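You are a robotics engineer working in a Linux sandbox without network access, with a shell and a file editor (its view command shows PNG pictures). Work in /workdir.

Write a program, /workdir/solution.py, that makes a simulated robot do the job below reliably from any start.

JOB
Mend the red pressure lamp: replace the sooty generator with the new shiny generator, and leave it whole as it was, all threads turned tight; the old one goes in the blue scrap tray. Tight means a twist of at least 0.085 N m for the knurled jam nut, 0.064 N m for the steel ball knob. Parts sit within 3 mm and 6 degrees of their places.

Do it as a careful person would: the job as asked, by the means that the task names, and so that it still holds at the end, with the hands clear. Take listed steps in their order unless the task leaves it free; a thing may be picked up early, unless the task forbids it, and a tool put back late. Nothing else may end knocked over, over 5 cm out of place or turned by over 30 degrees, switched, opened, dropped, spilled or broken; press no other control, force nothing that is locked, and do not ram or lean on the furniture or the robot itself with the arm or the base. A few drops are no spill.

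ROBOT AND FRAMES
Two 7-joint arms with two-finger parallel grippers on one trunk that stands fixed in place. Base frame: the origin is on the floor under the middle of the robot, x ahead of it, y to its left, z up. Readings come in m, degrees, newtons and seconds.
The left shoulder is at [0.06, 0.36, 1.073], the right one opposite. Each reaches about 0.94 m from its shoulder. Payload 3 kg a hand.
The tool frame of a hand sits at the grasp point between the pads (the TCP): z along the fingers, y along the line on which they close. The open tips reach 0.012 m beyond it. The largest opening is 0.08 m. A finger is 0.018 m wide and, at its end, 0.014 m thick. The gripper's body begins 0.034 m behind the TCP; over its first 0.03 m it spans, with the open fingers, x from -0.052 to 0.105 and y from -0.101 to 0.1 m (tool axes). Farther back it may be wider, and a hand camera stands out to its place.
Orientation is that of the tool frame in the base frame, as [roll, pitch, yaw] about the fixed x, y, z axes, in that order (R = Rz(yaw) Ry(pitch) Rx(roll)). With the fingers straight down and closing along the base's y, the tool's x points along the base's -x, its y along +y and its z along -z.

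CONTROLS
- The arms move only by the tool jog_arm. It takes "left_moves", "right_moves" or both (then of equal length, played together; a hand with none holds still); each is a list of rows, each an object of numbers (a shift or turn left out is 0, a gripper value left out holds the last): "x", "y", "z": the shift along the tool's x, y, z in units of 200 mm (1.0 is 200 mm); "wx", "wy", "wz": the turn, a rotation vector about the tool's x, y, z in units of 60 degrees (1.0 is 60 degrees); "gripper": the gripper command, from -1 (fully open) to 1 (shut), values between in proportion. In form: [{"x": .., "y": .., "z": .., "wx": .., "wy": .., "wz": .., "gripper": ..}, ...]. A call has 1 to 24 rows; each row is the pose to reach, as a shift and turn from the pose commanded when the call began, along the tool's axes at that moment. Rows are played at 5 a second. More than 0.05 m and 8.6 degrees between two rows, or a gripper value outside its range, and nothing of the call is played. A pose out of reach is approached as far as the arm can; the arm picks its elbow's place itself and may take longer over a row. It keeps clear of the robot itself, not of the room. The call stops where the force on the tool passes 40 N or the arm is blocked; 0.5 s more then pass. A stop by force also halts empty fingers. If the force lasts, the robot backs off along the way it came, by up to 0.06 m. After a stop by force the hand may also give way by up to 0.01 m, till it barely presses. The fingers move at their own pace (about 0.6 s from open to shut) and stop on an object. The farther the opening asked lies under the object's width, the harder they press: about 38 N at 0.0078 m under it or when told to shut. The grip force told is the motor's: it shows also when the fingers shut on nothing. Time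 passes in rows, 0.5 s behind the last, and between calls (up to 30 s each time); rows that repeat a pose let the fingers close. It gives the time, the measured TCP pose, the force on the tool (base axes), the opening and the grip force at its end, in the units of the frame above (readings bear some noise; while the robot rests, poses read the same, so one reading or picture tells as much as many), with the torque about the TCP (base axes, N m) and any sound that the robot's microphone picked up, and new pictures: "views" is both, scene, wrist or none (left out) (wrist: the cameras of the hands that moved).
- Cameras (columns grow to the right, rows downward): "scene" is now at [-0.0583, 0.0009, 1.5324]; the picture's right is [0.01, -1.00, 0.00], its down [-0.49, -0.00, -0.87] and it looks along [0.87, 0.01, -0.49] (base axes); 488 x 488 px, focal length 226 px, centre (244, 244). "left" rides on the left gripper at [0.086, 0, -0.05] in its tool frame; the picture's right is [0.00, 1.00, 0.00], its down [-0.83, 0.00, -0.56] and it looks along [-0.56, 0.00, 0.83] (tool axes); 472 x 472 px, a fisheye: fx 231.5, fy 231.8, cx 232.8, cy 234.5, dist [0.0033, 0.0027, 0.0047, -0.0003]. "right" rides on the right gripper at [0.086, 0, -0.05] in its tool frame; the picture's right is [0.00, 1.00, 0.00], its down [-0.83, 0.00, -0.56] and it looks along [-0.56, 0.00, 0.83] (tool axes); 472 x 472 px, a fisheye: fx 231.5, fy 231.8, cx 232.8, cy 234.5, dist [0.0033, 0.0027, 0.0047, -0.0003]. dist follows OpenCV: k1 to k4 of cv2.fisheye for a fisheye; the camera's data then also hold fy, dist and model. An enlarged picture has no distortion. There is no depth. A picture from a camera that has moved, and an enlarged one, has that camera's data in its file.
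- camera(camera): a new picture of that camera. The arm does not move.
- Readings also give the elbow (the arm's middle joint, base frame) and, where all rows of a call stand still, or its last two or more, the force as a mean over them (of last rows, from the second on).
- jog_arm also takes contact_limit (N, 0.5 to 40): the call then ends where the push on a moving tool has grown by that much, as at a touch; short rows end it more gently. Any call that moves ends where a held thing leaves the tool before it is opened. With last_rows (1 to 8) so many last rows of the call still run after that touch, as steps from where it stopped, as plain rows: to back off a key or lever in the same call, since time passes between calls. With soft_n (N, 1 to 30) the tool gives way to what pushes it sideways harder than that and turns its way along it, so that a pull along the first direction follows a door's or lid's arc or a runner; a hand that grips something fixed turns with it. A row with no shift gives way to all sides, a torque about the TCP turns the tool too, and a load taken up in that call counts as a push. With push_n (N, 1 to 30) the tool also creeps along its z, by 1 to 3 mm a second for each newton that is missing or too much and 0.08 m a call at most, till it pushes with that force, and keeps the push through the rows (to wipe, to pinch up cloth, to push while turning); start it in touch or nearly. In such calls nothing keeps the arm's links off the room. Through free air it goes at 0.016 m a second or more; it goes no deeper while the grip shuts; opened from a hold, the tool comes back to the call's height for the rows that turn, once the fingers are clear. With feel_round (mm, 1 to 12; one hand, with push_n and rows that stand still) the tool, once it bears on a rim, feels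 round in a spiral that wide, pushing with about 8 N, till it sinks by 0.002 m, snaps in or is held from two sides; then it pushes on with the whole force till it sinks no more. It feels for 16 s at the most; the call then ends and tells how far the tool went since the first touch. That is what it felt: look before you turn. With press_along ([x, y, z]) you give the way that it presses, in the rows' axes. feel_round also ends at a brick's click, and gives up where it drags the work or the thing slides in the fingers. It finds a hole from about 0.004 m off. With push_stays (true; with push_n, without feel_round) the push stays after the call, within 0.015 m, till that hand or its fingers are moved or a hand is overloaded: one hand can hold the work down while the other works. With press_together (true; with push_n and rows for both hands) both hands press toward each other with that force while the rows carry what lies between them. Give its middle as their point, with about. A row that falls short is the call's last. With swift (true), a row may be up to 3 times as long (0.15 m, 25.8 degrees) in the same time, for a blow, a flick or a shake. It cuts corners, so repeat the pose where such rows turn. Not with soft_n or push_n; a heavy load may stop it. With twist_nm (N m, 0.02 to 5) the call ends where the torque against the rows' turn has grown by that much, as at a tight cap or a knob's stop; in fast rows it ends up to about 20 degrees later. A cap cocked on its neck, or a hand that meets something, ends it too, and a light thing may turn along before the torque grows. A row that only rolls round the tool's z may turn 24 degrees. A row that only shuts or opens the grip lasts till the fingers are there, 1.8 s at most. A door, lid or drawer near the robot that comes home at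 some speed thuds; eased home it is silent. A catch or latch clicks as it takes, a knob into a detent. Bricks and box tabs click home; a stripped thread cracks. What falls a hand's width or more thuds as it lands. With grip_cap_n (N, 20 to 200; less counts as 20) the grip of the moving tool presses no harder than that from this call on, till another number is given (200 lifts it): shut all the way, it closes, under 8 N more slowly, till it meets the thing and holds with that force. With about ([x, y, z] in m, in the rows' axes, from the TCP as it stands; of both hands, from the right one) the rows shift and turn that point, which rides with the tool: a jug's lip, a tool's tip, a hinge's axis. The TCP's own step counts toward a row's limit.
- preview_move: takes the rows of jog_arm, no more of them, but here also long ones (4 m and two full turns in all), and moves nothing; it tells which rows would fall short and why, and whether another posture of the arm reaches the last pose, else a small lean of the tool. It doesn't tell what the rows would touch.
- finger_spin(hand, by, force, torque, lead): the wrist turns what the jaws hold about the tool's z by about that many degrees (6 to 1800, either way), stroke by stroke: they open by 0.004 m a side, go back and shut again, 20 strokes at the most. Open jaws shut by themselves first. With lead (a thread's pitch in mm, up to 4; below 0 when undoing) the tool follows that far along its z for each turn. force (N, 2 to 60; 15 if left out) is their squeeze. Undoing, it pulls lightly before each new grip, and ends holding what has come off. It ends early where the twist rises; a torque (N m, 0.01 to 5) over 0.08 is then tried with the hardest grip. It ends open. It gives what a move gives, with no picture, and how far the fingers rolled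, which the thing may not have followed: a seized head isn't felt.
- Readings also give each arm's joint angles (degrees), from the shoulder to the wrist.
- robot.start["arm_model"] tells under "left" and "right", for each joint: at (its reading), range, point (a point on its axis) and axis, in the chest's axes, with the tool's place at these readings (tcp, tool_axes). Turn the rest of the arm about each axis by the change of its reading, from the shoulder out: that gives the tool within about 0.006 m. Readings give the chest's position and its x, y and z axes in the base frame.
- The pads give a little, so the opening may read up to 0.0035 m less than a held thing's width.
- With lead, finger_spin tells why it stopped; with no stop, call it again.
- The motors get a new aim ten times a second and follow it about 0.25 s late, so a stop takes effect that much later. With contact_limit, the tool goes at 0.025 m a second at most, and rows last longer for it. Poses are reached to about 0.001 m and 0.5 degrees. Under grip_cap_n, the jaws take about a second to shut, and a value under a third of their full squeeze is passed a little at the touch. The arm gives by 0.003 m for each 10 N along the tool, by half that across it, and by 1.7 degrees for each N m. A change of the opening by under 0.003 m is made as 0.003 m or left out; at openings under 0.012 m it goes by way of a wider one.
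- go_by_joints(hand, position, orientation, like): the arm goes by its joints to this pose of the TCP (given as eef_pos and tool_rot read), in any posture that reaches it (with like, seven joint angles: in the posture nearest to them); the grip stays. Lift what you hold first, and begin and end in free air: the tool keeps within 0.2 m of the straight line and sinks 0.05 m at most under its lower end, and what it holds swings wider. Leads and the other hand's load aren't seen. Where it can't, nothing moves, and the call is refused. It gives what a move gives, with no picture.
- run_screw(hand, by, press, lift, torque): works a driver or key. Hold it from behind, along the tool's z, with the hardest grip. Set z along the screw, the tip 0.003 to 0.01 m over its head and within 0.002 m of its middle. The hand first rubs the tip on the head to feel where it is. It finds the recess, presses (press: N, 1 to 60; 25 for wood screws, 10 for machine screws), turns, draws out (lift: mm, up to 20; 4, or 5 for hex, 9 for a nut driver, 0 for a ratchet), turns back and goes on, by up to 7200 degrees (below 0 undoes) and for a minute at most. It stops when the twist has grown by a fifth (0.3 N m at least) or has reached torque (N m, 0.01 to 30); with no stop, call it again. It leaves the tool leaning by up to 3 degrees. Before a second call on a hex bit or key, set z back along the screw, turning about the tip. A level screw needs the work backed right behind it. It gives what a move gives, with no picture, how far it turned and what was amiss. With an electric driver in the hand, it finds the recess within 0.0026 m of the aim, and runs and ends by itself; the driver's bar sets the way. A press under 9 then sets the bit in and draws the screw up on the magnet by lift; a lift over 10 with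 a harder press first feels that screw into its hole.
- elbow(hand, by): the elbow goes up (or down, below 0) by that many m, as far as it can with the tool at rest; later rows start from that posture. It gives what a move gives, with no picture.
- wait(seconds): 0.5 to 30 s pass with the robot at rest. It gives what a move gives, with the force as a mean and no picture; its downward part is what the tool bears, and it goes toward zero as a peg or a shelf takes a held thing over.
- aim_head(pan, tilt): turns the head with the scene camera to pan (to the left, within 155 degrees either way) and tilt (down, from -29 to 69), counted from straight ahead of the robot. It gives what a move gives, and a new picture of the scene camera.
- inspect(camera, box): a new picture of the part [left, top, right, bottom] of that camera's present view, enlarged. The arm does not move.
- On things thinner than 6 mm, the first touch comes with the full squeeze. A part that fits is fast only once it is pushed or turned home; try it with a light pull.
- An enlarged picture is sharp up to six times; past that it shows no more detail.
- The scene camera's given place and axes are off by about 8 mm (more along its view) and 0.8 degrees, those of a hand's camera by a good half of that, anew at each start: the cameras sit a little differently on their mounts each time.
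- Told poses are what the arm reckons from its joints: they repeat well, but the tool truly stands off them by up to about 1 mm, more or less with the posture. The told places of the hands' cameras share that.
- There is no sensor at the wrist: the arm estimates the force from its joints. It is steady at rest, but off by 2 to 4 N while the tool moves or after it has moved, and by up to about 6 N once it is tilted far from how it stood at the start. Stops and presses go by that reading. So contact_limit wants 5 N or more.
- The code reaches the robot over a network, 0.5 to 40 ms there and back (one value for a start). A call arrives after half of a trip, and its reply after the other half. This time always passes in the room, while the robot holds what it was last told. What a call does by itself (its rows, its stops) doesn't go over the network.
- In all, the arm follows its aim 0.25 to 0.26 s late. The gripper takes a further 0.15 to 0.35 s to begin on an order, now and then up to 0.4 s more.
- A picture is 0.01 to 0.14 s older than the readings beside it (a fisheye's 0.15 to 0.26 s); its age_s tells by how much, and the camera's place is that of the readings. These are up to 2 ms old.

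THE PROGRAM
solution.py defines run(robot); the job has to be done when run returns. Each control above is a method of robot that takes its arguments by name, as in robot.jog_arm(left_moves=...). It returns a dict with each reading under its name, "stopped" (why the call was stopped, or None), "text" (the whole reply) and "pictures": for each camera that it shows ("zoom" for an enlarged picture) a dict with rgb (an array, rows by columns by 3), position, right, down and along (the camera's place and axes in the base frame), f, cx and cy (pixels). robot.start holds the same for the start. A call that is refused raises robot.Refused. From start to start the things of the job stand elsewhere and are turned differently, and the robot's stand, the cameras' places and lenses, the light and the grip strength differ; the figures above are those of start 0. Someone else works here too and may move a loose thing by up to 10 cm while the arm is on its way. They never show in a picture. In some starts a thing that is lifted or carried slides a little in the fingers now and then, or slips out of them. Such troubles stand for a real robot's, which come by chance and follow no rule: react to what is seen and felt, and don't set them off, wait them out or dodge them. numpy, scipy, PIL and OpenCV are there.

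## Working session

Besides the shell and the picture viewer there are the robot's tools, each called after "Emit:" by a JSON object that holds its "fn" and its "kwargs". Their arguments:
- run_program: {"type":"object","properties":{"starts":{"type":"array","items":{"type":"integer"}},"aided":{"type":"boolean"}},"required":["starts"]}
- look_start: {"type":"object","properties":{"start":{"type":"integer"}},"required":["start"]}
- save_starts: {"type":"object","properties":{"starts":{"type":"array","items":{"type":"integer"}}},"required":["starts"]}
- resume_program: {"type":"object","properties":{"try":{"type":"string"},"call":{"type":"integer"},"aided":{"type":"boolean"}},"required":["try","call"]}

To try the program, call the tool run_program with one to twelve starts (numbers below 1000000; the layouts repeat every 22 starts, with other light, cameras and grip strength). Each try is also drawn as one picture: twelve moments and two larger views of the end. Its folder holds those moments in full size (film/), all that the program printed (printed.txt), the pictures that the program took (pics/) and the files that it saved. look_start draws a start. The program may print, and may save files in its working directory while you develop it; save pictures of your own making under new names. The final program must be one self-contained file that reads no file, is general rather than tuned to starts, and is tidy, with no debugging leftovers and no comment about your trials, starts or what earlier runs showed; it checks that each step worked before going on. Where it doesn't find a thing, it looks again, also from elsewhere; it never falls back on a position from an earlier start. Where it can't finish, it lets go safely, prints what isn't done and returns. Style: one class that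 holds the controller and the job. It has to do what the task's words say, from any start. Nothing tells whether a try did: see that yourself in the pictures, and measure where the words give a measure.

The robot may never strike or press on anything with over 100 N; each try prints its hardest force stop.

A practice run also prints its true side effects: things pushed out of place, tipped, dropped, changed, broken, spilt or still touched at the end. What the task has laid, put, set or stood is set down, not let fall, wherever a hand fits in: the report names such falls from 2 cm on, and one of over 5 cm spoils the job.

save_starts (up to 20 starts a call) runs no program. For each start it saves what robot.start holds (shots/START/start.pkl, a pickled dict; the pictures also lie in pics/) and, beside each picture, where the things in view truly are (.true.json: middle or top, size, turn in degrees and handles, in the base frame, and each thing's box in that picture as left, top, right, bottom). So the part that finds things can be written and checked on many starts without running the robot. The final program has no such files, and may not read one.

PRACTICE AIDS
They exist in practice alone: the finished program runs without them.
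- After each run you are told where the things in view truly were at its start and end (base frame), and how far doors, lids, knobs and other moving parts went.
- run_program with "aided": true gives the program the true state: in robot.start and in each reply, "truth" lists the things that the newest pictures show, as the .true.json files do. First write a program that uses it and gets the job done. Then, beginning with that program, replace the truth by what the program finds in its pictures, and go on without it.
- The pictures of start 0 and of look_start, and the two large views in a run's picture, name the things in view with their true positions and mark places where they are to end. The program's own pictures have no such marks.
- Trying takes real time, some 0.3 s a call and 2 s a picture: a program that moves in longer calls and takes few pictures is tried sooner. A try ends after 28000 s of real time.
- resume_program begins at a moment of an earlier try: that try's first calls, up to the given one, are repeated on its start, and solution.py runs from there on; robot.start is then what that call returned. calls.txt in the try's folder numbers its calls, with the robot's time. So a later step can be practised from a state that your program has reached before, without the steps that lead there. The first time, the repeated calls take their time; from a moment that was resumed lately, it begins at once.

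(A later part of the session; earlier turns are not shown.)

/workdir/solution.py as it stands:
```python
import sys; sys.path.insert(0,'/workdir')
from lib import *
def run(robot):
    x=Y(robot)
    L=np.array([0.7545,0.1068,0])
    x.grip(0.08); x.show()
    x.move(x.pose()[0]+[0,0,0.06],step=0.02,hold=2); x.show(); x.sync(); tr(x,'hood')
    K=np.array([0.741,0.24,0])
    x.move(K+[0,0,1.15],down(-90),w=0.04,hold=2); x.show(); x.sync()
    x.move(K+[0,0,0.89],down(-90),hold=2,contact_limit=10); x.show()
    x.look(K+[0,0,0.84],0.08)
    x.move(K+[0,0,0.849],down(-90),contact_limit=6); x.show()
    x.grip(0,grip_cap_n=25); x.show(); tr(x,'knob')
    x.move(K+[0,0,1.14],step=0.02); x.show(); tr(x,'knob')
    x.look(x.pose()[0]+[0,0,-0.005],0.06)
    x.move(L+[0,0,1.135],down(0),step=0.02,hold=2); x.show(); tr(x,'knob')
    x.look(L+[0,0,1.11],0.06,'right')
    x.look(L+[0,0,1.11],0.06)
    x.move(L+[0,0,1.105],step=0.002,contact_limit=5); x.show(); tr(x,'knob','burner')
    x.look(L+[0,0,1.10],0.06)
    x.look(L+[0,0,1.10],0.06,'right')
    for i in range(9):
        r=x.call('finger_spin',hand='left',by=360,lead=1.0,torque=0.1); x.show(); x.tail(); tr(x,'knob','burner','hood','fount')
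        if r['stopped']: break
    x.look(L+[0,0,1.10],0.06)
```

View /tmp/a.png

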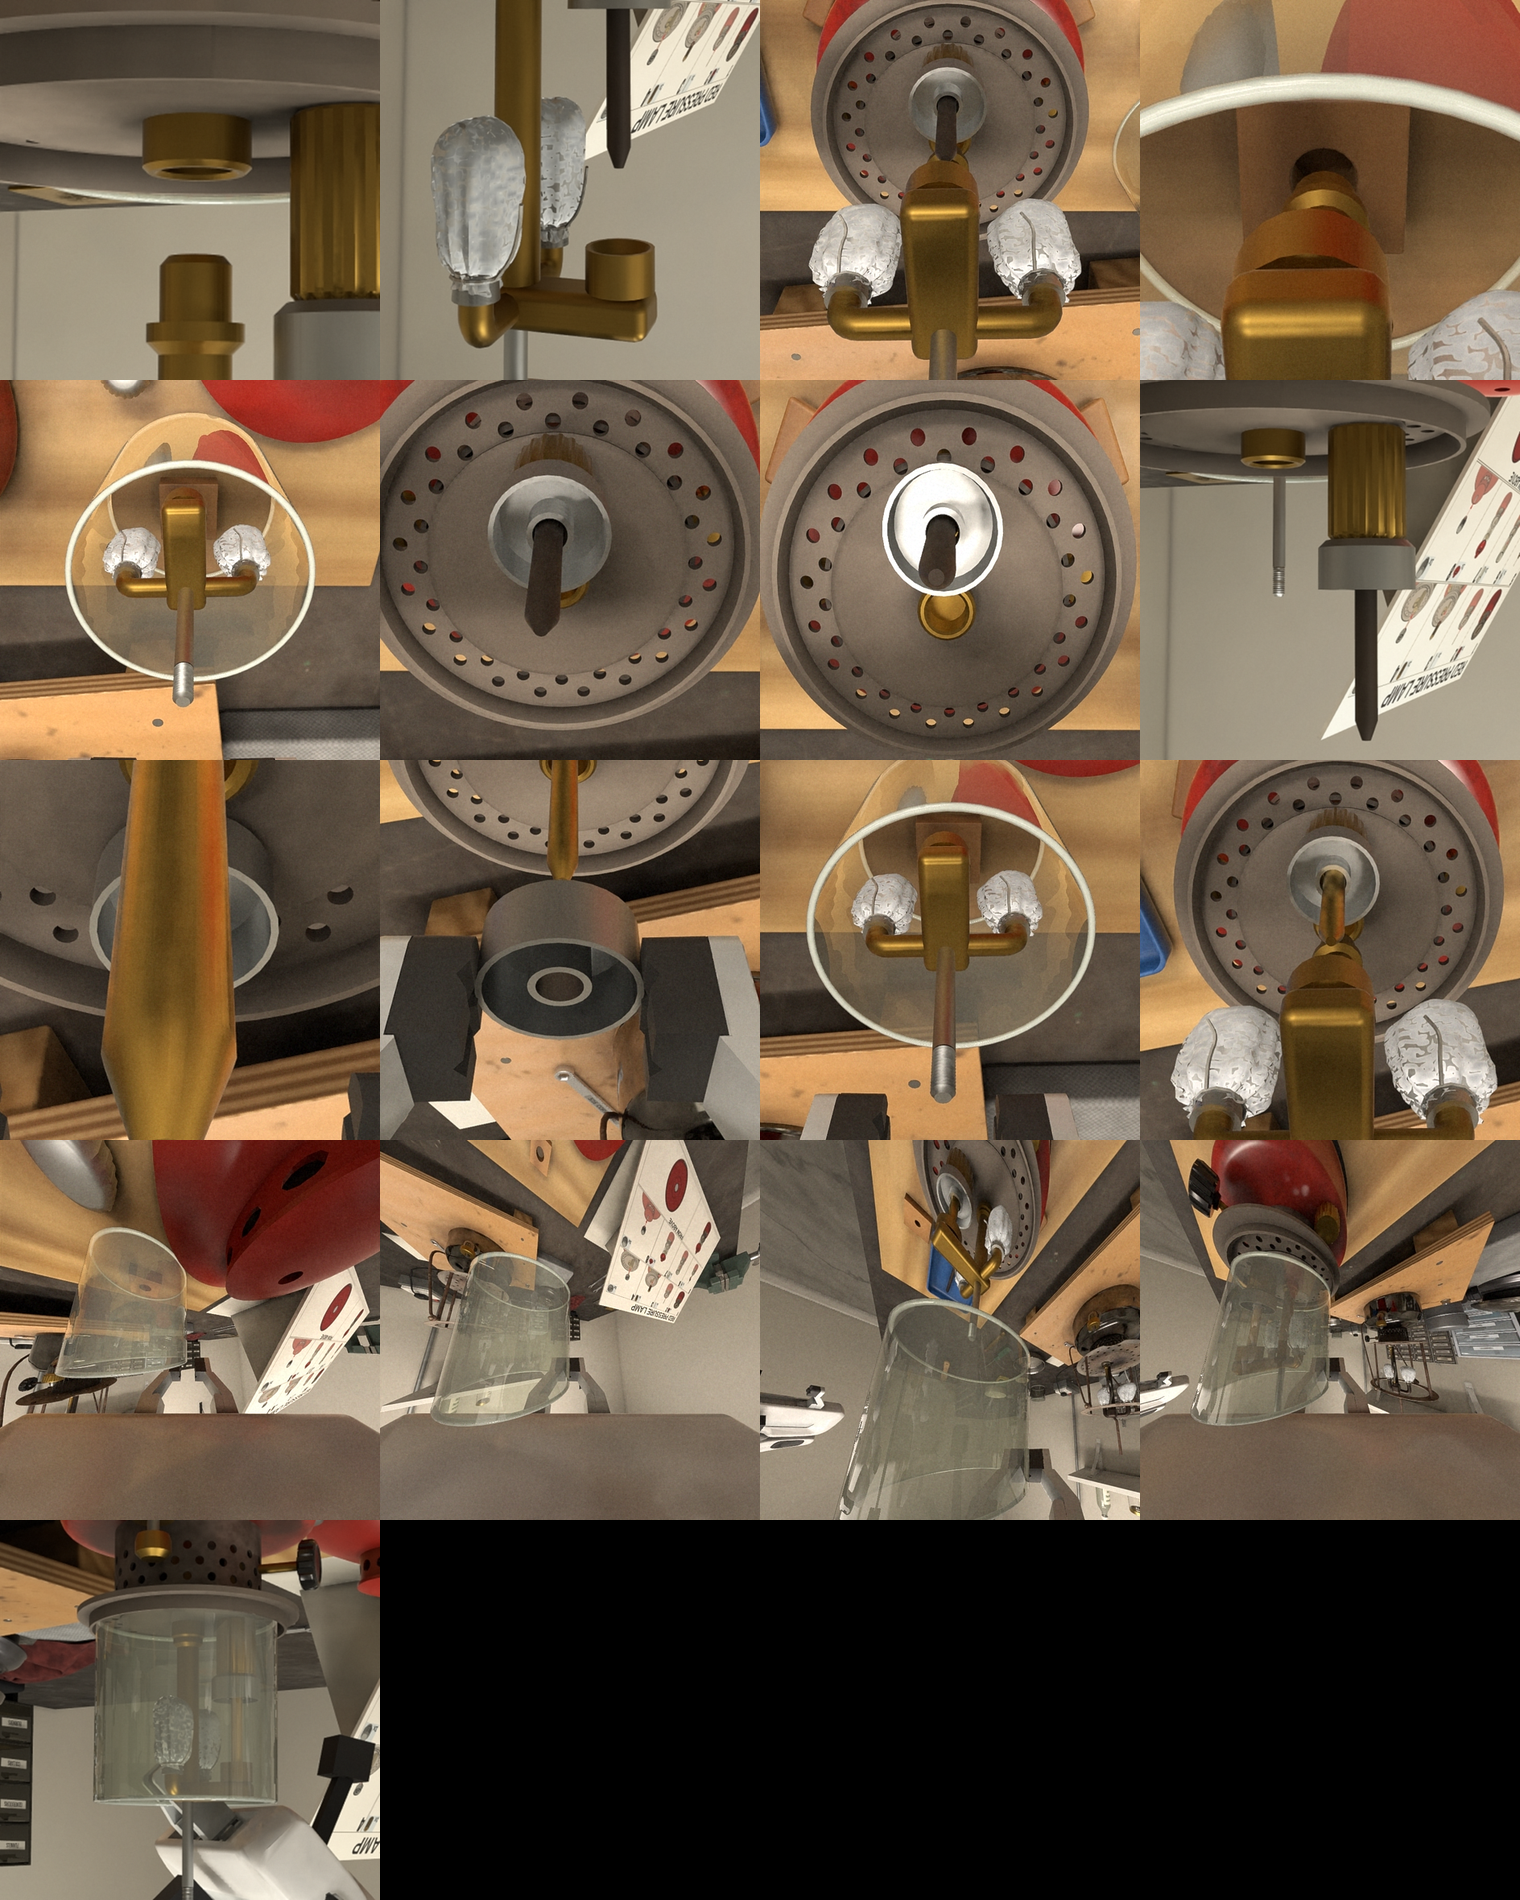

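View /tmp/b.png

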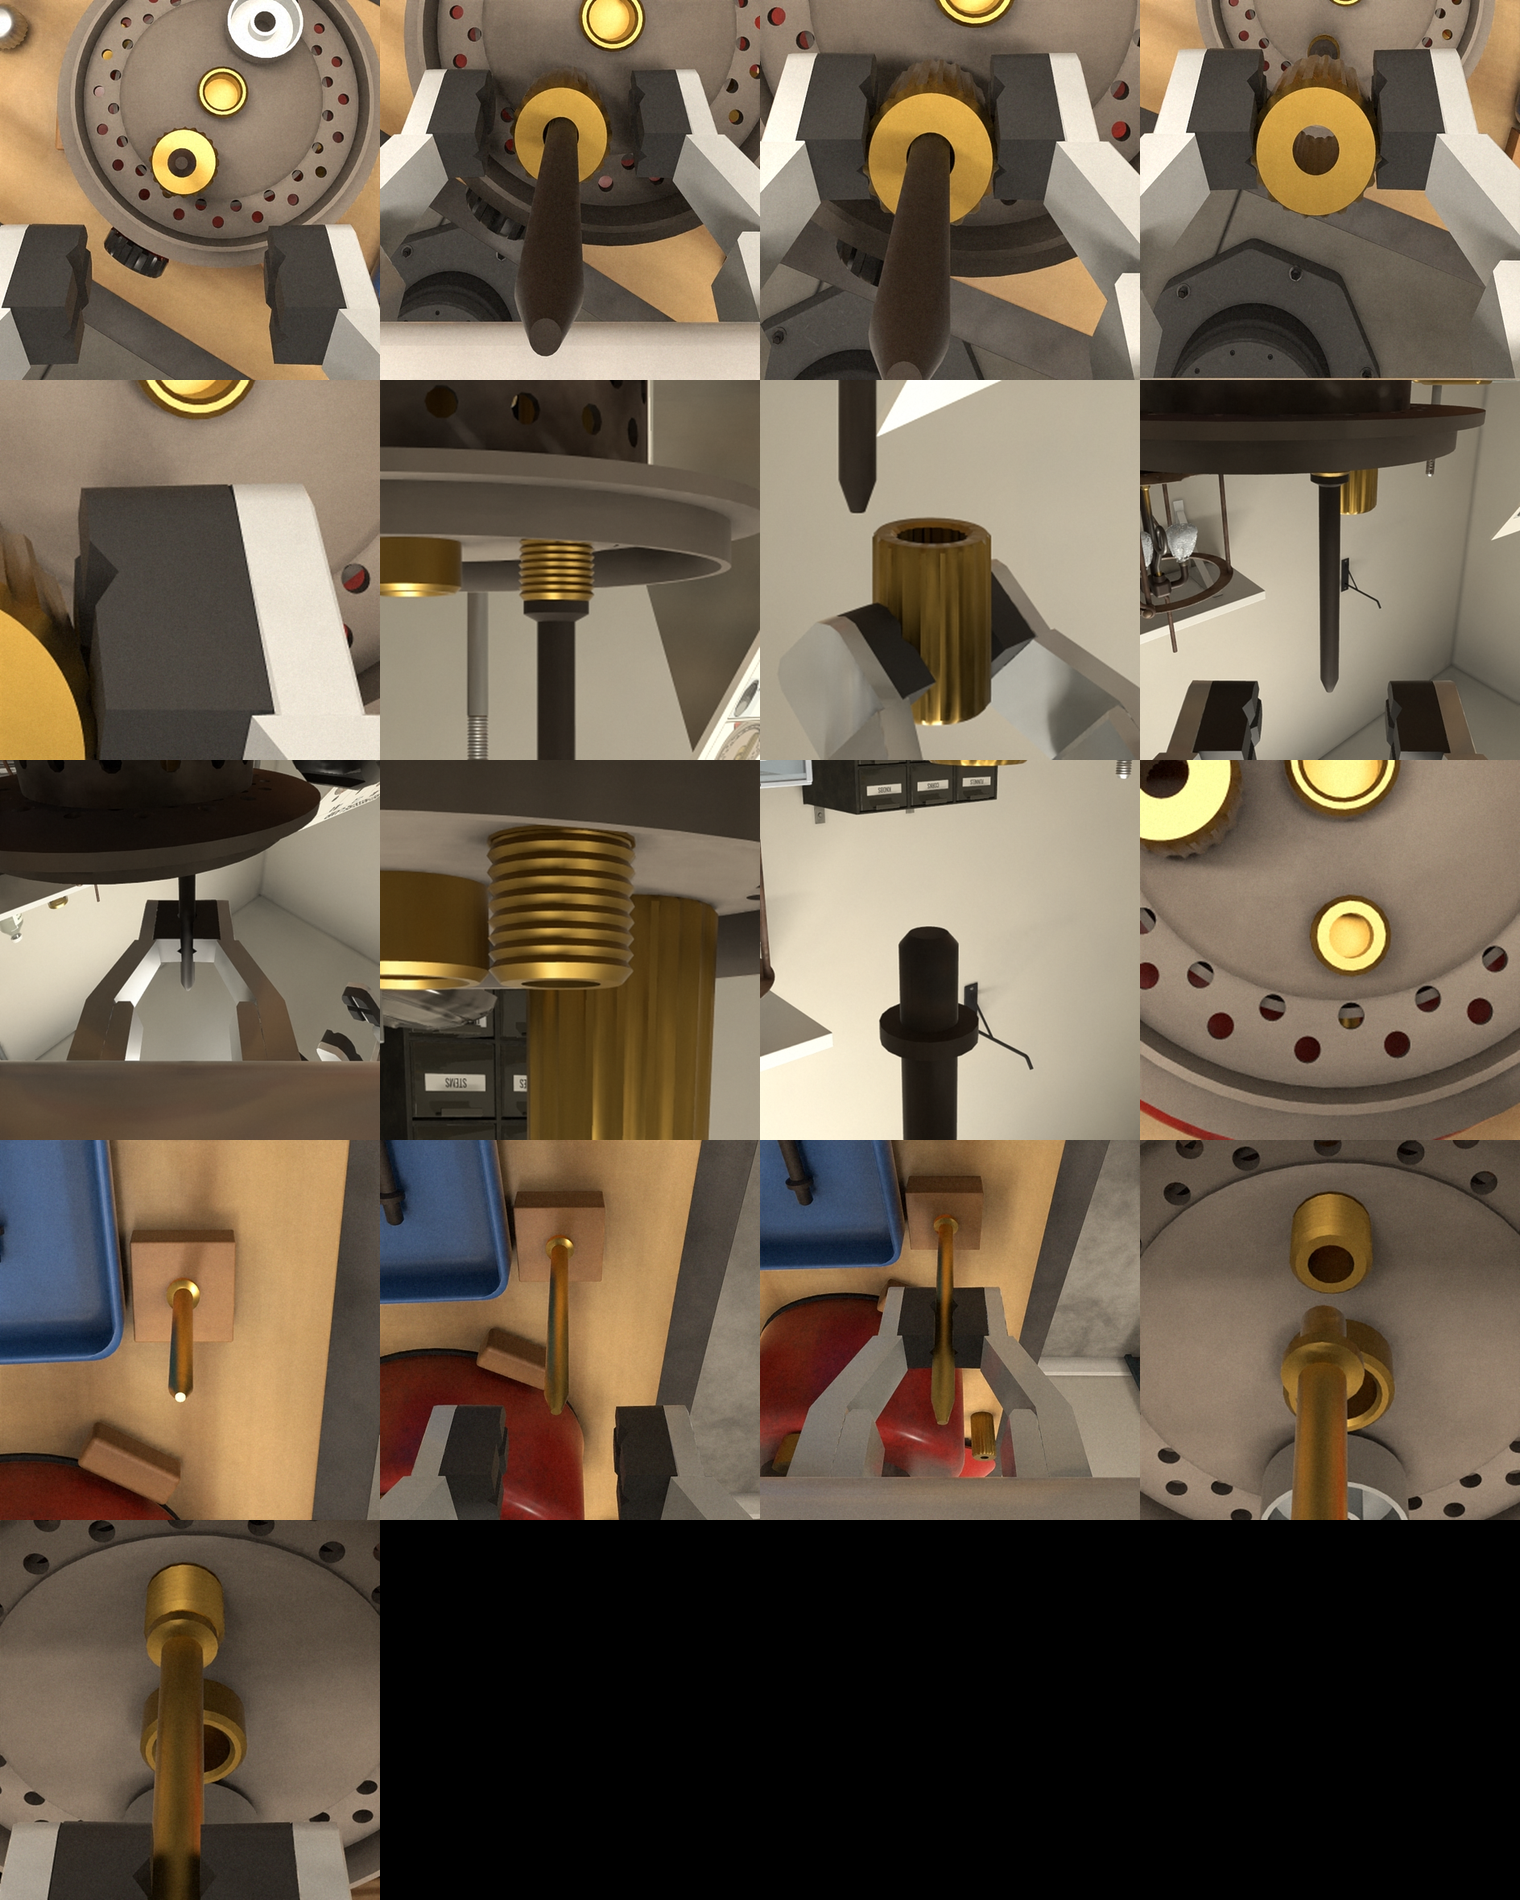

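```bash
cd /workdir; mkdir -p dev; cat > dev/aided.py <<'EOF'
import numpy as np
from scipy.spatial.transform import Rotation

UP = np.array([0., 0., 1.])
SHOULDER = {'left': np.array([.06, .36, 1.073]), 'right': np.array([.06, -.36, 1.073])}
CAM = np.array([.086, 0, -.05])


def turned(axis, degrees):
    return Rotation.from_rotvec(np.multiply(axis, degrees), degrees=True).as_matrix()


def toward(degrees):
    return np.array([np.cos(np.radians(degrees)), np.sin(np.radians(degrees)), 0.])


def attitude(yaw, tilt):
    return turned(UP, yaw) @ turned([0, -1, 0], tilt) @ np.diag([-1., 1, -1])


def wrap(a):
    return (a + 180) % 360 - 180


def stretch(hand, p, R):
    w = p - .207 * R[:, 2] - SHOULDER[hand]
    a = w @ R[:, 2]
    return np.hypot(np.linalg.norm(w - a * R[:, 2]) - .088, a)


def leaned(hand, p, R):
    axis = np.cross(p - SHOULDER[hand], UP)
    axis /= np.linalg.norm(axis)
    for lean in np.arange(0, 50, .25):
        Q = turned(axis, lean) @ R
        if stretch(hand, p, Q) <= .7135:
            break
    return Q


class Trouble(Exception):
    pass


class Job:
    def __init__(s, robot):
        s.robot, s.now = robot, robot.start
        s.T = {}
        s.aim = {h: [wrap(s.heading(h)), 0] for h in SHOULDER}
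        s.note(robot.start)
        s.n = 0

    def note(s, r):
        for t in r.get('truth', []):
            s.T[t['name']] = t

    def call(s, name, **k):
        r = getattr(s.robot, name)(**k)
        s.n += 1
        if 'left_eef_pos' in r:
            s.now = r
        if name in ('camera', 'inspect'):
            s.note(r)
        for l in r['text'].split('\n'):
            if 'heard' in l or 'reach' in l or 'left the' in l:
                print('      !!', s.n, l)
        if r['stopped'] and 'as much as' not in r['stopped']:
            print('      !! stopped', s.n, r['stopped'])
        return r

    def pose(s, h='left'):
        return np.array(s.now[h + '_eef_pos']), Rotation.from_euler('xyz', s.now[h + '_tool_rot'], degrees=True).as_matrix()

    def heading(s, h):
        y = s.pose(h)[1][:, 1]
        return np.degrees(np.arctan2(-y[0], y[1]))

    def show(s, tag, h='left'):
        r = s.now
        print(s.n, tag, 't', r['time_s'], r[h + '_eef_pos'], 'F', r[h + '_ft_force'], 'op', r[h + '_opening'], r[h + '_gripper_force'], 'q', np.round(r[h + '_joint angles']).astype(int).tolist())

    def move(s, to=None, yaw=None, tilt=None, h='left', w=None, step=.04, turn=8, **guard):
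        to = s.pose(h)[0] if to is None else np.array(to, float)
        last = s.aim[h][0]
        s.aim[h] = [last if yaw is None else yaw, s.aim[h][1] if tilt is None else tilt]
        yaw = s.aim[h][0]
        while True:
            p0, R0 = s.pose(h)
            last += wrap(s.heading(h) - last)
            swing = yaw - last
            rest = Rotation.from_matrix(turned(UP, -swing) @ attitude(*s.aim[h]) @ R0.T).as_rotvec(degrees=True)
            n = int(max(np.linalg.norm(to - p0) / step, np.hypot(swing, np.linalg.norm(rest)) / turn)) + 1
            while True:
                P = [p0 + (to - p0) * i / n for i in range(min(n, 24) + 1)]
                Q = [R0] + [leaned(h, P[i], turned(UP, swing * i / n) @ turned(rest, i / n) @ R0) for i in range(1, len(P))]
                if max(Rotation.from_matrix(a.T @ b).magnitude() for a, b in zip(Q, Q[1:])) < np.radians(8.5):
                    break
                n += 1
            rows = []
            for p, R in zip(P[1:], Q[1:]):
                v = [*(R0.T @ (p - p0) / .2), *(Rotation.from_matrix(R0.T @ R).as_rotvec(degrees=True) / 60)]
                rows.append(dict(zip(('x', 'y', 'z', 'wx', 'wy', 'wz'), map(float, v))))
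                if w is not None:
                    rows[-1]['gripper'] = 1 - w / .04
            r = s.call('jog_arm', **{h + '_moves': rows}, **guard)
            last += swing * len(rows) / n
            if r['stopped']:
                if not guard:
                    raise Trouble('stopped: ' + r['stopped'])
                return False
            if n <= 24:
                e = np.linalg.norm(s.pose(h)[0] - to)
                if e > .004:
                    s.show('SHORT %.4f' % e, h)
                return True

    def grip(s, w, h='left', **k):
        s.call('jog_arm', **{h + '_moves': [{'gripper': 1 - w / .04}]}, **k)
        return s.now[h + '_opening']

    def look(s, point, size, tag, h='left'):
        s.call('wait', seconds=.5)
        c = s.robot.start['pictures'][h]
        p, R = s.pose(h)
        axes = np.array([[0, 1, 0], [-.829, 0, -.559], [-.559, 0, .829]])
        v = axes @ (R.T @ (point - p) - CAM)
        r = np.hypot(v[0], v[1])
        u = np.array([c['cx'], c['cy']]) + c['f'] * np.arctan2(r, v[2]) * v[:2] / r
        hs = np.clip(c['f'] * size / 2 / np.linalg.norm(v), 35, 230)
        u = np.clip(u, hs, 472 - hs)
        r = s.call('inspect', camera=h, box=[int(x) for x in (*(u - hs), *(u + hs))])
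        print('   pic', s.n, tag, [t['name'][-7:] for t in r['truth']])
        return r

    def foot(s, name):
        t = s.T[name]
        p = np.array([*t['centre'][:2], t['foot_top_z'][0]])
        if 'burner' in name:
            p += .0127 * toward(t['yaw'] + 90)
        return p

    def tell(s, name, h='left'):
        t = s.T[name]
        print('      ', name, t['centre'], t['yaw'], t.get('tilt'), t['foot_top_z'], 'foot-tcp', np.round((s.foot(name) - s.pose(h)[0]) * 1000, 1))

    def lamp(s, size=.16):
        s.look(s.L + .12 * UP, size, 'lamp')
        t = s.T.get('red lamp fount')
        if t:
            s.L[:2] = t['centre'][:2]
            s.turn = t['yaw'] + 90
            s.G = s.L + .027 * toward(180 + s.turn)
            print('       lamp', s.L, s.turn, t.get('tilt'))

    def take(s, name, rise, yaw, tilt, w, cap, hover=.04, side=np.zeros(3), size=.1, lift=None):
        at = s.foot(name) + rise * UP + side
        s.move([*at[:2], max(s.pose()[0][2], at[2] + hover)], yaw, tilt, w=w)
        s.move(at + hover * UP)
        s.look(s.foot(name) + rise / 2 * UP, size, 'take ' + name)
        s.tell(name)
        new = s.foot(name) + rise * UP + side
        if np.linalg.norm(new - at) > .005:
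            print('MOVED', name, new - at)
        at = new
        s.move(at + hover / 2 * UP)
        if not s.move(at, contact_limit=7):
            s.show('EARLY CONTACT')
        s.move(at)
        if cap:
            s.grip(0, grip_cap_n=cap)
            s.show('grip ' + name)
        return at

    def held(s, name, size=.08, h='left'):
        s.look(s.foot(name) * 0 + s.pose(h)[0] + s.off[name], size, 'held ' + name, h)
        s.tell(name, h)
        s.show('held', h)
        if s.now[h + '_opening'] < .002:
            raise Trouble('lost ' + name)
        return s.foot(name) - s.pose(h)[0]

    def set_down(s, name, foot, w, fast=.02, slack=.003, size=.1):
        off = s.held(name, size)
        at = foot - off
        s.move([*at[:2], s.pose()[0][2]])
        s.move(at + fast * UP, step=.02, contact_limit=8) if fast > .02 else s.move(at + fast * UP, step=.02)
        off = s.held(name, size)
        at = foot - off
        s.move(at + .008 * UP, contact_limit=6, step=.004)
        if s.move(at - slack * UP, contact_limit=5, step=.002):
            print('NO CONTACT')
        s.show('set %s dz %.1f' % (name, 1000 * (s.pose()[0] - at)[2]))
        if s.pose()[0][2] - at[2] > .004:
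            s.look(foot, .1, 'stuck')
            s.tell(name)
            raise Trouble('stuck ' + name)
        if w:
            s.grip(w)

    def up(s, z, h='left', **k):
        s.move([*s.pose(h)[0][:2], s.B[2] + z], h=h, **k)

    def spin(s, by, **k):
        q = s.now['left_joint angles'][6]
        r = s.call('finger_spin', hand='left', by=by, lead=float(np.sign(by)), **k)
        s.aim['left'][0] += s.now['left_joint angles'][6] - q
        s.aim['left'][0] += wrap(s.heading('left') - s.aim['left'][0])
        s.show('spin %s' % r.get('fingers rolled'))
        return r['stopped']

    def run(s):
        KN, HO, GL, BU, CU, NU, OLD, NEW = 'steel ball knob', 'red enamel hood', 'dusty glass globe', 'tarnished burner', 'preheater cup', 'knurled jam nut', 'sooty generator', 'shiny generator'
        s.off = {KN: -.005 * UP, HO: -.01 * UP, GL: -.03 * UP, BU: -.07 * UP, CU: -.01 * UP, NU: -.005 * UP, OLD: -.02 * UP, NEW: -.03 * UP}
        s.L = s.foot(KN); s.L[2] = .832
        s.B = B = s.L.copy(); s.turn = 0; s.G = s.L + [-.027, 0, 0]
        home = np.array([.5, -.3, 1.15])
        s.move(home, 40, 30, 'right'); s.show('home', 'right')
        s.move(B + [-.05, 0, .40], 0, 0); s.note(s.call('camera', camera='left'))
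        # knob
        s.move(B + [0, 0, .32])
        s.take(KN, .015, 0, 0, .04, None, .03, size=.15)
        for i in range(3):
            if s.spin(-1080): break
        s.up(.31, step=.005)
        s.move(B + [-.015, .13, .31], -90)
        s.set_down(KN, B + [-.015, .13, 0], .04)
        s.up(.32)
        # hood
        s.take(HO, .044, -45, 0, .08, 25, .045, size=.16)
        s.up(.275, step=.005); s.up(.328, step=.02)
        s.move(B + [-.047, .22, .328], -70)
        s.set_down(HO, B + [-.047, .22, 0], .08, size=.16)
        s.up(.32)
        # globe
        s.move(B + [-.03, 0, .33], -70); s.lamp()
        s.take(GL, .097, 45 - 180, -45, .014, 30, .06, .0475 * toward(135), .16)
        s.up(.385, step=.015)
        s.move(B + [.055, .16, .385] + .0475 * toward(120), 30 - 180)
        s.set_down(GL, B + [.055, .16, 0], .014, fast=.04, size=.2)
        s.up(.16, step=.015); s.up(.33)
        # burner
        s.move(B + [-.03, .05, .33], -90, 0); s.move(B + [0, 0, .31], 0, 0, w=.02); s.lamp()
        s.take(BU, .131, s.turn, 0, .02, 200, .05, size=.16)
        P = s.L + turned(UP, s.turn) @ [-.014, -.037, .130]
        s.move(P - .08 * toward(40) + .025 * UP, 40, 60, 'right', w=0); s.show('', 'right')
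        s.move(P + .009 * UP, h='right', contact_limit=7)
        s.move(P - .006 * UP, h='right', contact_limit=5, step=.002); s.show('touch', 'right')
        s.move(s.pose('right')[0] - .003 * UP, h='right'); s.show('press', 'right')
        s.move(s.pose()[0] + .012 * UP, step=.002); s.show('popped')
        s.up(.272, step=.005)
        s.move(P + .015 * UP, h='right'); s.move(P - .08 * toward(40) + .025 * UP, h='right'); s.move(home, 40, 30, 'right')
        s.held(BU, .12)
        s.move(s.L + [.03, .03, .272], step=.02)
        s.move(B + [.055, .16, .272], 0, step=.02)
        s.set_down(BU, B + [.055, .16, .003], .02, fast=.05, size=.12)
        s.up(.24)
        # cup
        s.move(s.G + .24 * UP, s.turn, w=.038); s.lamp()
        s.take(CU, .020, s.turn, 0, .038, 20, .06)
        s.up(.235, step=.01)
        C = s.L + .028 * toward(s.turn) + .115 * UP
        s.move(C + .12 * UP)
        s.set_down(CU, C, .036)
        s.up(.245)
        # nut off
        s.move(s.G + [-.03, 0, .245], -100); s.move(s.G + [-.02, -.01, .235], -150, -45, w=.034); s.lamp()
        s.take(NU, .022, -190, -45, .031, None, .07)
        at = s.pose()[0]; at[:2] = s.G[:2]
        for i in range(22):
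            s.grip(0, grip_cap_n=20)
            at[2] += .00025
            s.move(at, -118, turn=7.3)
            if i % 7 == 0: s.show('stroke %d' % i)
            s.grip(.031)
            s.move(at, -190, turn=8.3)
        s.move(yaw=-160); s.lamp(); s.tell(NU)
        s.move(s.foot(NU) + .024 * UP); s.grip(0, grip_cap_n=30)
        s.move(s.pose()[0] + .008 * UP, step=.002, contact_limit=6)
        s.up(.233, step=.01)
        s.move(B + [-.09, .11, .233], -180)
        s.set_down(NU, B + [-.09, .11, 0], .032, fast=.03)
        s.up(.09); s.move(B + [-.08, .11, .26]); s.move(B + [-.06, .04, .28], -150); s.lamp()
        s.move(B + [-.13, .15, .32])
        # old generator
        s.move(s.G - .07 * toward(50) + .2 * UP, 50, 60, 'right', w=.03)
        s.move(s.G - .03 * toward(50) + .175 * UP, 50, 70, 'right'); s.show('', 'right')
        s.look(s.G + .16 * UP, .12, 'old', 'right')
        s.move(s.G + .172 * UP, h='right'); s.grip(0, 'right', grip_cap_n=30); s.show('grip old', 'right')
        s.up(.2, 'right', step=.005)
        s.held(OLD, .12, 'right')
        s.move(s.G - .13 * toward(60) + .22 * UP, h='right')
        s.move(B + [-.08, -.19, .24], 40, 0, 'right'); s.show('over', 'right')
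        s.note(s.call('camera', camera='right'))
        t = s.T['scrap']; T = np.array(t['top']); print('tray', t)
        yaw = 30 + (t['yaw'] - 30 + 90) % 180 - 90
        s.move(T + .15 * UP, yaw, -12, 'right'); s.show('lay', 'right')
        s.note(s.call('camera', camera='right'))
        t = s.T['scrap']; T = np.array(t['top']); print('tray', t)
        s.held(OLD, .12, 'right')
        T[:2] -= (np.array(s.T[OLD]['centre']) - s.pose('right')[0])[:2]
        s.move(T + .05 * UP, h='right', contact_limit=8)
        s.move(T + .008 * UP, h='right', contact_limit=5, step=.002); s.show('laid', 'right')
        s.held(OLD, .12, 'right')
        s.grip(.02, 'right'); s.up(.2, 'right'); s.note(s.call('camera', camera='right')); s.tell(OLD, 'right')
        s.move(home, 40, 30, 'right')
        # new generator
        s.move(B + [-.05, 0, .28], -90, 0); s.move(B + [-.05, -.1, .24], 60, 0); s.note(s.call('camera', camera='left'))
        s.take(NEW, .061, 60, 0, .024, 30, .04)
        s.up(.09, step=.005); s.up(.21)
        s.move(s.G + .21 * UP); s.lamp()
        s.set_down(NEW, s.G + .116 * UP, .02)
        s.up(.25)
        # nut on
        s.move(B + [-.09, .11, .26], -100); s.move(None, -180, -45); s.note(s.call('camera', camera='left'))
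        s.take(NU, .024, -180, -45, .034, 30, .05)
        s.up(.24, step=.02)
        s.move(s.G + .24 * UP, -118); s.lamp()
        s.set_down(NU, s.G + .1215 * UP, None, fast=.06)
        at = s.pose()[0]; at[:2] = s.G[:2]
        stops = 0
        for i in range(30):
            if i:
                s.grip(0, grip_cap_n=20 if i < 18 else 200)
            at[2] -= .00025
            if i < 18:
                s.move(at - .0007 * UP, -190, turn=7.3)
            else:
                s.call('jog_arm', left_moves=[dict(zip('xyz', map(float, s.pose()[1].T @ (-.002 * UP) / .2)))])
                while stops < 2:
                    a = s.heading('left')
                    if s.move(None, -190, turn=3.1, twist_nm=.25):
                        stops = 0; break
                    b = s.heading('left'); print('twist stop', i, a, b)
                    s.aim['left'][0] = b - 360 if b > 0 else b
                    stops = stops + 1 if abs(wrap(a - b)) < 8 or stops == 0 else 1
            if i % 6 == 0 or i >= 18: s.show('stroke %d' % i)
            s.grip(.031)
            if stops >= 2: break
            if i == 2: at[2] = B[2] + .143
            s.move(at, -118, turn=8.3)
        s.up(.24); s.move(yaw=-150); s.lamp(); s.tell(NU)
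        # cup on
        s.move(s.L + .25 * UP, -90, 0); s.move(yaw=s.turn); s.lamp()
        s.take(CU, .020, s.turn, 0, .036, 20, .05)
        s.up(.235, step=.01); s.move(s.G + .235 * UP)
        s.set_down(CU, s.G + .146 * UP, .036, fast=.045)
        s.up(.25, w=.036)
        # burner on
        s.move(B + [.055, .16, .25], 0); s.note(s.call('camera', camera='left'))
        s.take(BU, .131, s.T[BU]['yaw'] + 90, 0, .022, 200, .045, size=.14)
        s.up(.273, step=.015)
        s.move(s.L + [.03, .03, .273], s.turn, step=.02); s.move(s.L + .273 * UP); s.lamp()
        s.set_down(BU, s.L + .1143 * UP, None, size=.12)
        for i in range(3):
            r = s.call('jog_arm', left_moves=[{'x': 0}] * 14, push_n=26); s.show('push')
            if 'snap' in r['text']: break
        s.grip(.02)
        s.call('jog_arm', left_moves=[{'z': -.2}, {'z': -.3}]); s.up(.32); s.lamp(); s.tell(BU)
        # globe on
        s.move(B + [.0, .16, .33], -90); s.move(None, -150, -45); s.note(s.call('camera', camera='left'))
        s.take(GL, .097, -150, -45, .014, 30, .06, .0475 * toward(120), .16)
        s.up(.385, step=.015)
        s.move(s.L + .385 * UP + .0475 * toward(135 + s.turn), -135 + s.turn); s.lamp(.2)
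        s.set_down(GL, s.L + .113 * UP, .012, fast=.05, size=.2)
        s.up(.25, step=.01); s.up(.33)
        # hood on
        s.move(B + [-.047, .22, .33], -70, 0, w=.08); s.note(s.call('camera', camera='left'))
        s.take(HO, .044, -70, 0, .08, 25, .045, size=.16)
        s.up(.328, step=.02); s.move(B + [-.03, .1, .33], -45 + s.turn); s.lamp(.25); s.move(s.L + .328 * UP)
        s.set_down(HO, s.L + .206 * UP, .08, fast=.03, size=.16)
        s.up(.32)
        # knob on
        s.move(B + [-.015, .13, .32], -90, w=.04); s.note(s.call('camera', camera='left'))
        s.take(KN, .015, -90, 0, .04, 25, .04)
        s.up(.305, step=.02); s.move(s.L + .305 * UP, 0); s.lamp()
        s.set_down(KN, s.L + .266 * UP, None, fast=.012)
        for i in range(4):
            if s.spin(1080, torque=.1): break
        s.look(s.L + .27 * UP, .1, 'end'); s.tell(KN)
        s.up(.33); s.move(B + [-.15, .1, .4])


def run(robot):
    j = Job(robot)
    try:
        j.run()
    except Trouble as e:
        print('TROUBLE', e)
        j.show('end'); j.show('end', 'right')
        for c in ('left', 'right', 'scene'):
            j.call('camera', camera=c)
EOF
cp dev/aided.py solution.py
```

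```text
(no output)
```

Emit:
{"fn": "run_program", "kwargs": {"starts": [16,7], "aided": true}}

```text
start 16: the program ran to its end; ended at 1162 s after 548 calls; force stops 0; side effects: none; picture: runs/037_start16/film.png
truly, at the start (base frame, m): shiny generator middle [0.695, -0.075, 0.877], turned -90.0 degrees; preheater cup middle [0.728, 0.06, 0.984], turned -90.0 degrees; dusty glass globe middle [0.755, 0.06, 0.995], turned -90.0 degrees; red enamel hood middle [0.755, 0.06, 1.064], turned -90.0 degrees; knurled jam nut middle [0.728, 0.06, 0.963], turned -90.0 degrees; tarnished burner middle [0.742, 0.06, 1.024], turned -90.0 degrees; steel ball knob middle [0.755, 0.06, 1.103], turned -90.0 degrees; scrap top [0.81, -0.145, 0.836], turned -90.0 degrees
truly, at the end (base frame, m): preheater cup middle [0.734, 0.065, 0.984], turned -113.0 degrees; dusty glass globe middle [0.759, 0.054, 0.995], turned -105.0 degrees; red enamel hood middle [0.76, 0.054, 1.064], turned -114.0 degrees; knurled jam nut middle [0.734, 0.065, 0.963], turned 79.0 degrees; tarnished burner middle [0.746, 0.06, 1.024], turned -113.0 degrees; steel ball knob middle [0.759, 0.054, 1.103], turned -89.0 degrees; sooty generator middle [0.811, -0.144, 0.84], turned 2.0 degrees; scrap top [0.812, -0.145, 0.836], turned -90.0 degrees; red lamp fount middle [0.758, 0.055, 0.896], turned -114.0 degrees; repair board middle [0.755, 0.06, 0.833], turned -90.0 degrees; filler cap middle [0.963, 0.097, 0.968], turned -90.0 degrees
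truly, parts that move: lantern bail turns from 0 (shut) to 160 (open) degrees: -0 at the start, -0 to -0 on the way, -0 at the end; fuel valve wheel turns from 0 (shut) to 180 (open) degrees: 0 at the start, 0 to 0 on the way, 0 at the end; right mantle holder turns from 0 (shut) to 8 (open) degrees: -0 at the start, -0 to -0 on the way, -0 at the end; left mantle holder turns from 0 (shut) to 8 (open) degrees: 0 at the start, 0 to 0 on the way, 0 at the end; generator jam nut turns from 0 (shut) to 1440 (open) degrees: 0 at the start, 0 to 0 on the way, 0 at the end; pump plunger slides from 0 (shut) to 90 (open) mm: 0 at the start, 0 to 0 on the way, 0 at the end; lighter trigger slides from 0 (shut) to 9 (open) mm: -0 at the start, -0 to -0 on the way, -0 at the end
74 21.0 q [19, 47, 10, 42, -8, 90, -41]
NO CONTACT
517 set red enamel hood dz -1.3 t 977.0 [0.7571, 0.0542, 1.0822] F [0.1, -0.9, 0.7] op 0.0574 21.0 q [18, 46, 11, 48, -7, 86, -41]
   pic 525 take steel ball knob ['nerator', 'ter cup', 's globe', 'el hood', 'jam nut', ' burner', 'll knob', 'nerator', 'scrap', 'p fount', 'r board', 'ler cap', 'lantern', 'k stand', 'jam nut', 'ap tray']
       steel ball knob [0.74, 0.191, 0.843] 179.0 0 [0.832, 0.855] foot-tcp [  1.   -0.6 -55.4]
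529 grip steel ball knob t 989.1 [0.7401, 0.1914, 0.8463] F [-0.2, -0.9, 2.0] op 0.0244 21.0 q [5, 43, 11, 90, -10, 48, -71]
   pic 533 lamp ['nerator', 'ter cup', 's globe', 'el hood', 'jam nut', ' burner', 'll knob', 'nerator', 'scrap', 'p fount', 'ler cap', 'or tube', ' mantle', ' holder', ' mantle', 'jam nut']
       lamp [0.758 0.054 0.832] -22.0 0
   pic 535 held steel ball knob ['nerator', 'ter cup', 's globe', 'el hood', 'jam nut', ' burner', 'll knob', 'nerator', 'scrap', 'p fount', 'ler cap', 'or tube', ' holder', ' mantle', ' holder', ' mantle']
       steel ball knob [0.759, 0.054, 1.135] -91.0 3 [1.122, 1.147] foot-tcp [  1.3   0.5 -15.2]
535 held t 997.6 [0.7577, 0.0535, 1.1372] F [-0.5, -0.9, 1.8] op 0.0244 20.8 q [22, 45, 3, 42, -2, 89, 24]
   pic 539 held steel ball knob ['nerator', 'ter cup', 's globe', 'el hood', 'jam nut', ' burner', 'll knob', 'nerator', 'scrap', 'p fount', 'ler cap', 'or tube', ' holder', 'r board', ' mantle', ' holder']
       steel ball knob [0.758, 0.053, 1.123] -90.0 2 [1.111, 1.135] foot-tcp [  1.9   0.1 -14.5]
539 held t 1000.1 [0.7561, 0.0529, 1.1255] F [-0.2, -0.4, 1.8] op 0.0244 20.6 q [22, 46, 3, 42, -2, 90, 25]
541 set steel ball knob dz -0.4 t 1003.2 [0.7566, 0.0535, 1.1121] F [3.1, -2.3, 1.8] op 0.0244 20.2 q [22, 47, 3, 42, -2, 90, 24]
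542 spin 1080.0 t 1068.5 [0.7587, 0.0535, 1.1092] F [0.6, -0.9, 1.5] op 0.0385 0.1 q [15, 50, 21, 40, -16, 92, -153]
543 spin 940.0 t 1132.5 [0.758, 0.0539, 1.1072] F [0.1, -1.2, 1.6] op 0.0384 0.0 q [12, 50, 26, 41, -19, 92, -192]
      !! stopped 544 the twist at the wrist rose to the torque asked for
544 spin 112.0 t 1158.1 [0.7581, 0.0535, 1.107] F [0.2, -0.7, 0.7] op 0.0387 0.2 q [18, 50, 14, 39, -10, 92, -91]
   pic 546 end ['nerator', 'ter cup', 's globe', 'el hood', 'jam nut', ' burner', 'll knob', 'nerator', 'scrap', 'p fount', 'ler cap', 'r board', 'or tube', ' mantle', 'jam nut', ' holder']
       steel ball knob [0.759, 0.054, 1.103] -89.0 0 [1.092, 1.115] foot-tcp [  0.9   0.5 -15. ]

start 7: the program ran to its end; ended at 1114 s after 547 calls; force stops 0; side effects: none; picture: runs/037_start7/film.png
truly, at the start (base frame, m): shiny generator middle [0.595, -0.125, 0.877], turned -90.0 degrees; preheater cup middle [0.628, 0.01, 0.984], turned -90.0 degrees; dusty glass globe middle [0.655, 0.01, 0.995], turned -90.0 degrees; red enamel hood middle [0.655, 0.01, 1.064], turned -90.0 degrees; knurled jam nut middle [0.628, 0.01, 0.963], turned -90.0 degrees; tarnished burner middle [0.642, 0.01, 1.024], turned -90.0 degrees; steel ball knob middle [0.655, 0.01, 1.103], turned -90.0 degrees; scrap top [0.604, -0.216, 0.836], turned 81.0 degrees
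truly, at the end (base frame, m): preheater cup middle [0.628, 0.011, 0.984], turned -99.0 degrees; dusty glass globe middle [0.655, 0.007, 0.995], turned -95.0 degrees; red enamel hood middle [0.656, 0.007, 1.064], turned -99.0 degrees; knurled jam nut middle [0.629, 0.01, 0.963], turned 89.0 degrees; tarnished burner middle [0.642, 0.008, 1.024], turned -99.0 degrees; steel ball knob middle [0.655, 0.006, 1.103], turned -87.0 degrees; sooty generator middle [0.605, -0.215, 0.84], turned -6.0 degrees; scrap top [0.606, -0.216, 0.836], turned 81.0 degrees; blue scrap tray middle [0.606, -0.216, 0.843], turned 81.0 degrees; red lamp fount middle [0.655, 0.006, 0.896], turned -99.0 degrees; repair board middle [0.655, 0.01, 0.833], turned -90.0 degrees
truly, parts that move: fuel valve wheel turns from 0 (shut) to 180 (open) degrees: 0 at the start, 0 to 0 on the way, 0 at the end; generator jam nut turns from 0 (shut) to 1440 (open) degrees: 0 at the start, 0 to 0 on the way, 0 at the end; lantern bail turns from 0 (shut) to 160 (open) degrees: -0 at the start, -0 to -0 on the way, -0 at the end; left mantle holder turns from 0 (shut) to 8 (open) degrees: 0 at the start, 0 to 0 on the way, 0 at the end; right mantle holder turns from 0 (shut) to 8 (open) degrees: -0 at the start, -0 to -0 on the way, -0 at the end; pump plunger slides from 0 (shut) to 90 (open) mm: 0 at the start, 0 to 0 on the way, 0 at the end; lighter trigger slides from 0 (shut) to 9 (open) mm: -0 at the start, -0 to -0 on the way, -0 at the end
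p 0.0575 23.9 q [19, 26, 15, 77, -7, 78, -20]
516 set red enamel hood dz -0.9 t 932.3 [0.6554, 0.0062, 1.0831] F [0.3, -3.1, -0.6] op 0.0575 23.6 q [19, 27, 15, 80, -7, 74, -19]
   pic 524 take steel ball knob ['nerator', 'ter cup', 's globe', 'el hood', 'jam nut', ' burner', 'll knob', 'nerator', 'scrap', 'p fount', 'r board', 'ler cap', 'lantern', 'k stand', 'ap tray', 'jam nut']
       steel ball knob [0.64, 0.14, 0.843] 178.0 0 [0.832, 0.855] foot-tcp [  0.1  -1.3 -55.6]
528 grip steel ball knob t 945.2 [0.6406, 0.1399, 0.8469] F [0.9, 0.1, -0.4] op 0.0243 23.4 q [8, 31, 13, 112, -10, 38, -62]
   pic 532 lamp ['nerator', 'ter cup', 's globe', 'el hood', 'jam nut', ' burner', 'll knob', 'nerator', 'scrap', 'p fount', 'ler cap', 'or tube', ' holder', ' mantle', ' holder', ' mantle']
       lamp [0.655 0.006 0.832] -9.0 0
   pic 534 held steel ball knob ['nerator', 'ter cup', 's globe', 'el hood', 'jam nut', ' burner', 'll knob', 'nerator', 'scrap', 'p fount', 'ler cap', 'or tube', ' holder', ' mantle', ' holder', ' mantle']
       steel ball knob [0.655, 0.006, 1.133] -92.0 0 [1.122, 1.145] foot-tcp [  0.4   0.3 -14.5]
534 held t 953.7 [0.6546, 0.0057, 1.1365] F [1.9, -1.6, -1.1] op 0.0243 23.1 q [23, 26, 10, 73, -5, 81, 33]
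   pic 538 held steel ball knob ['nerator', 'ter cup', 's globe', 'el hood', 'jam nut', ' burner', 'll knob', 'nerator', 'scrap', 'p fount', 'ler cap', 'or tube', 'r board', ' holder', ' mantle', ' holder']
       steel ball knob [0.655, 0.006, 1.122] -92.0 0 [1.11, 1.133] foot-tcp [  0.8   0.2 -15.4]
538 held t 956.1 [0.6542, 0.0058, 1.1254] F [1.4, -0.7, -1.5] op 0.0243 23.6 q [23, 26, 10, 75, -5, 79, 33]
540 set steel ball knob dz -0.5 t 958.8 [0.6548, 0.0059, 1.1129] F [-0.6, -2.2, -0.3] op 0.0243 23.3 q [23, 26, 10, 77, -5, 78, 33]
541 spin 1080.0 t 1021.9 [0.6556, 0.0056, 1.1101] F [-0.8, -0.8, -0.4] op 0.0386 0.0 q [7, 29, 32, 77, -16, 78, -142]
542 spin 950.0 t 1085.2 [0.6551, 0.006, 1.1084] F [-0.6, -2.2, -0.5] op 0.0386 0.1 q [2, 30, 39, 77, -19, 78, -191]
      !! stopped 543 the twist at the wrist rose to the torque asked for
543 spin 112.0 t 1109.6 [0.6549, 0.0051, 1.1085] F [0.8, -1.7, -0.3] op 0.0381 0.1 q [14, 27, 22, 78, -11, 77, -81]
   pic 545 end ['nerator', 'ter cup', 's globe', 'el hood', 'jam nut', ' burner', 'll knob', 'nerator', 'scrap', 'p fount', 'ler cap', 'r board', 'or tube', ' holder', ' mantle', 'jam nut']
       steel ball knob [0.655, 0.006, 1.103] -87.0 0 [1.092, 1.115] foot-tcp [  0.1   0.9 -16.5]
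```

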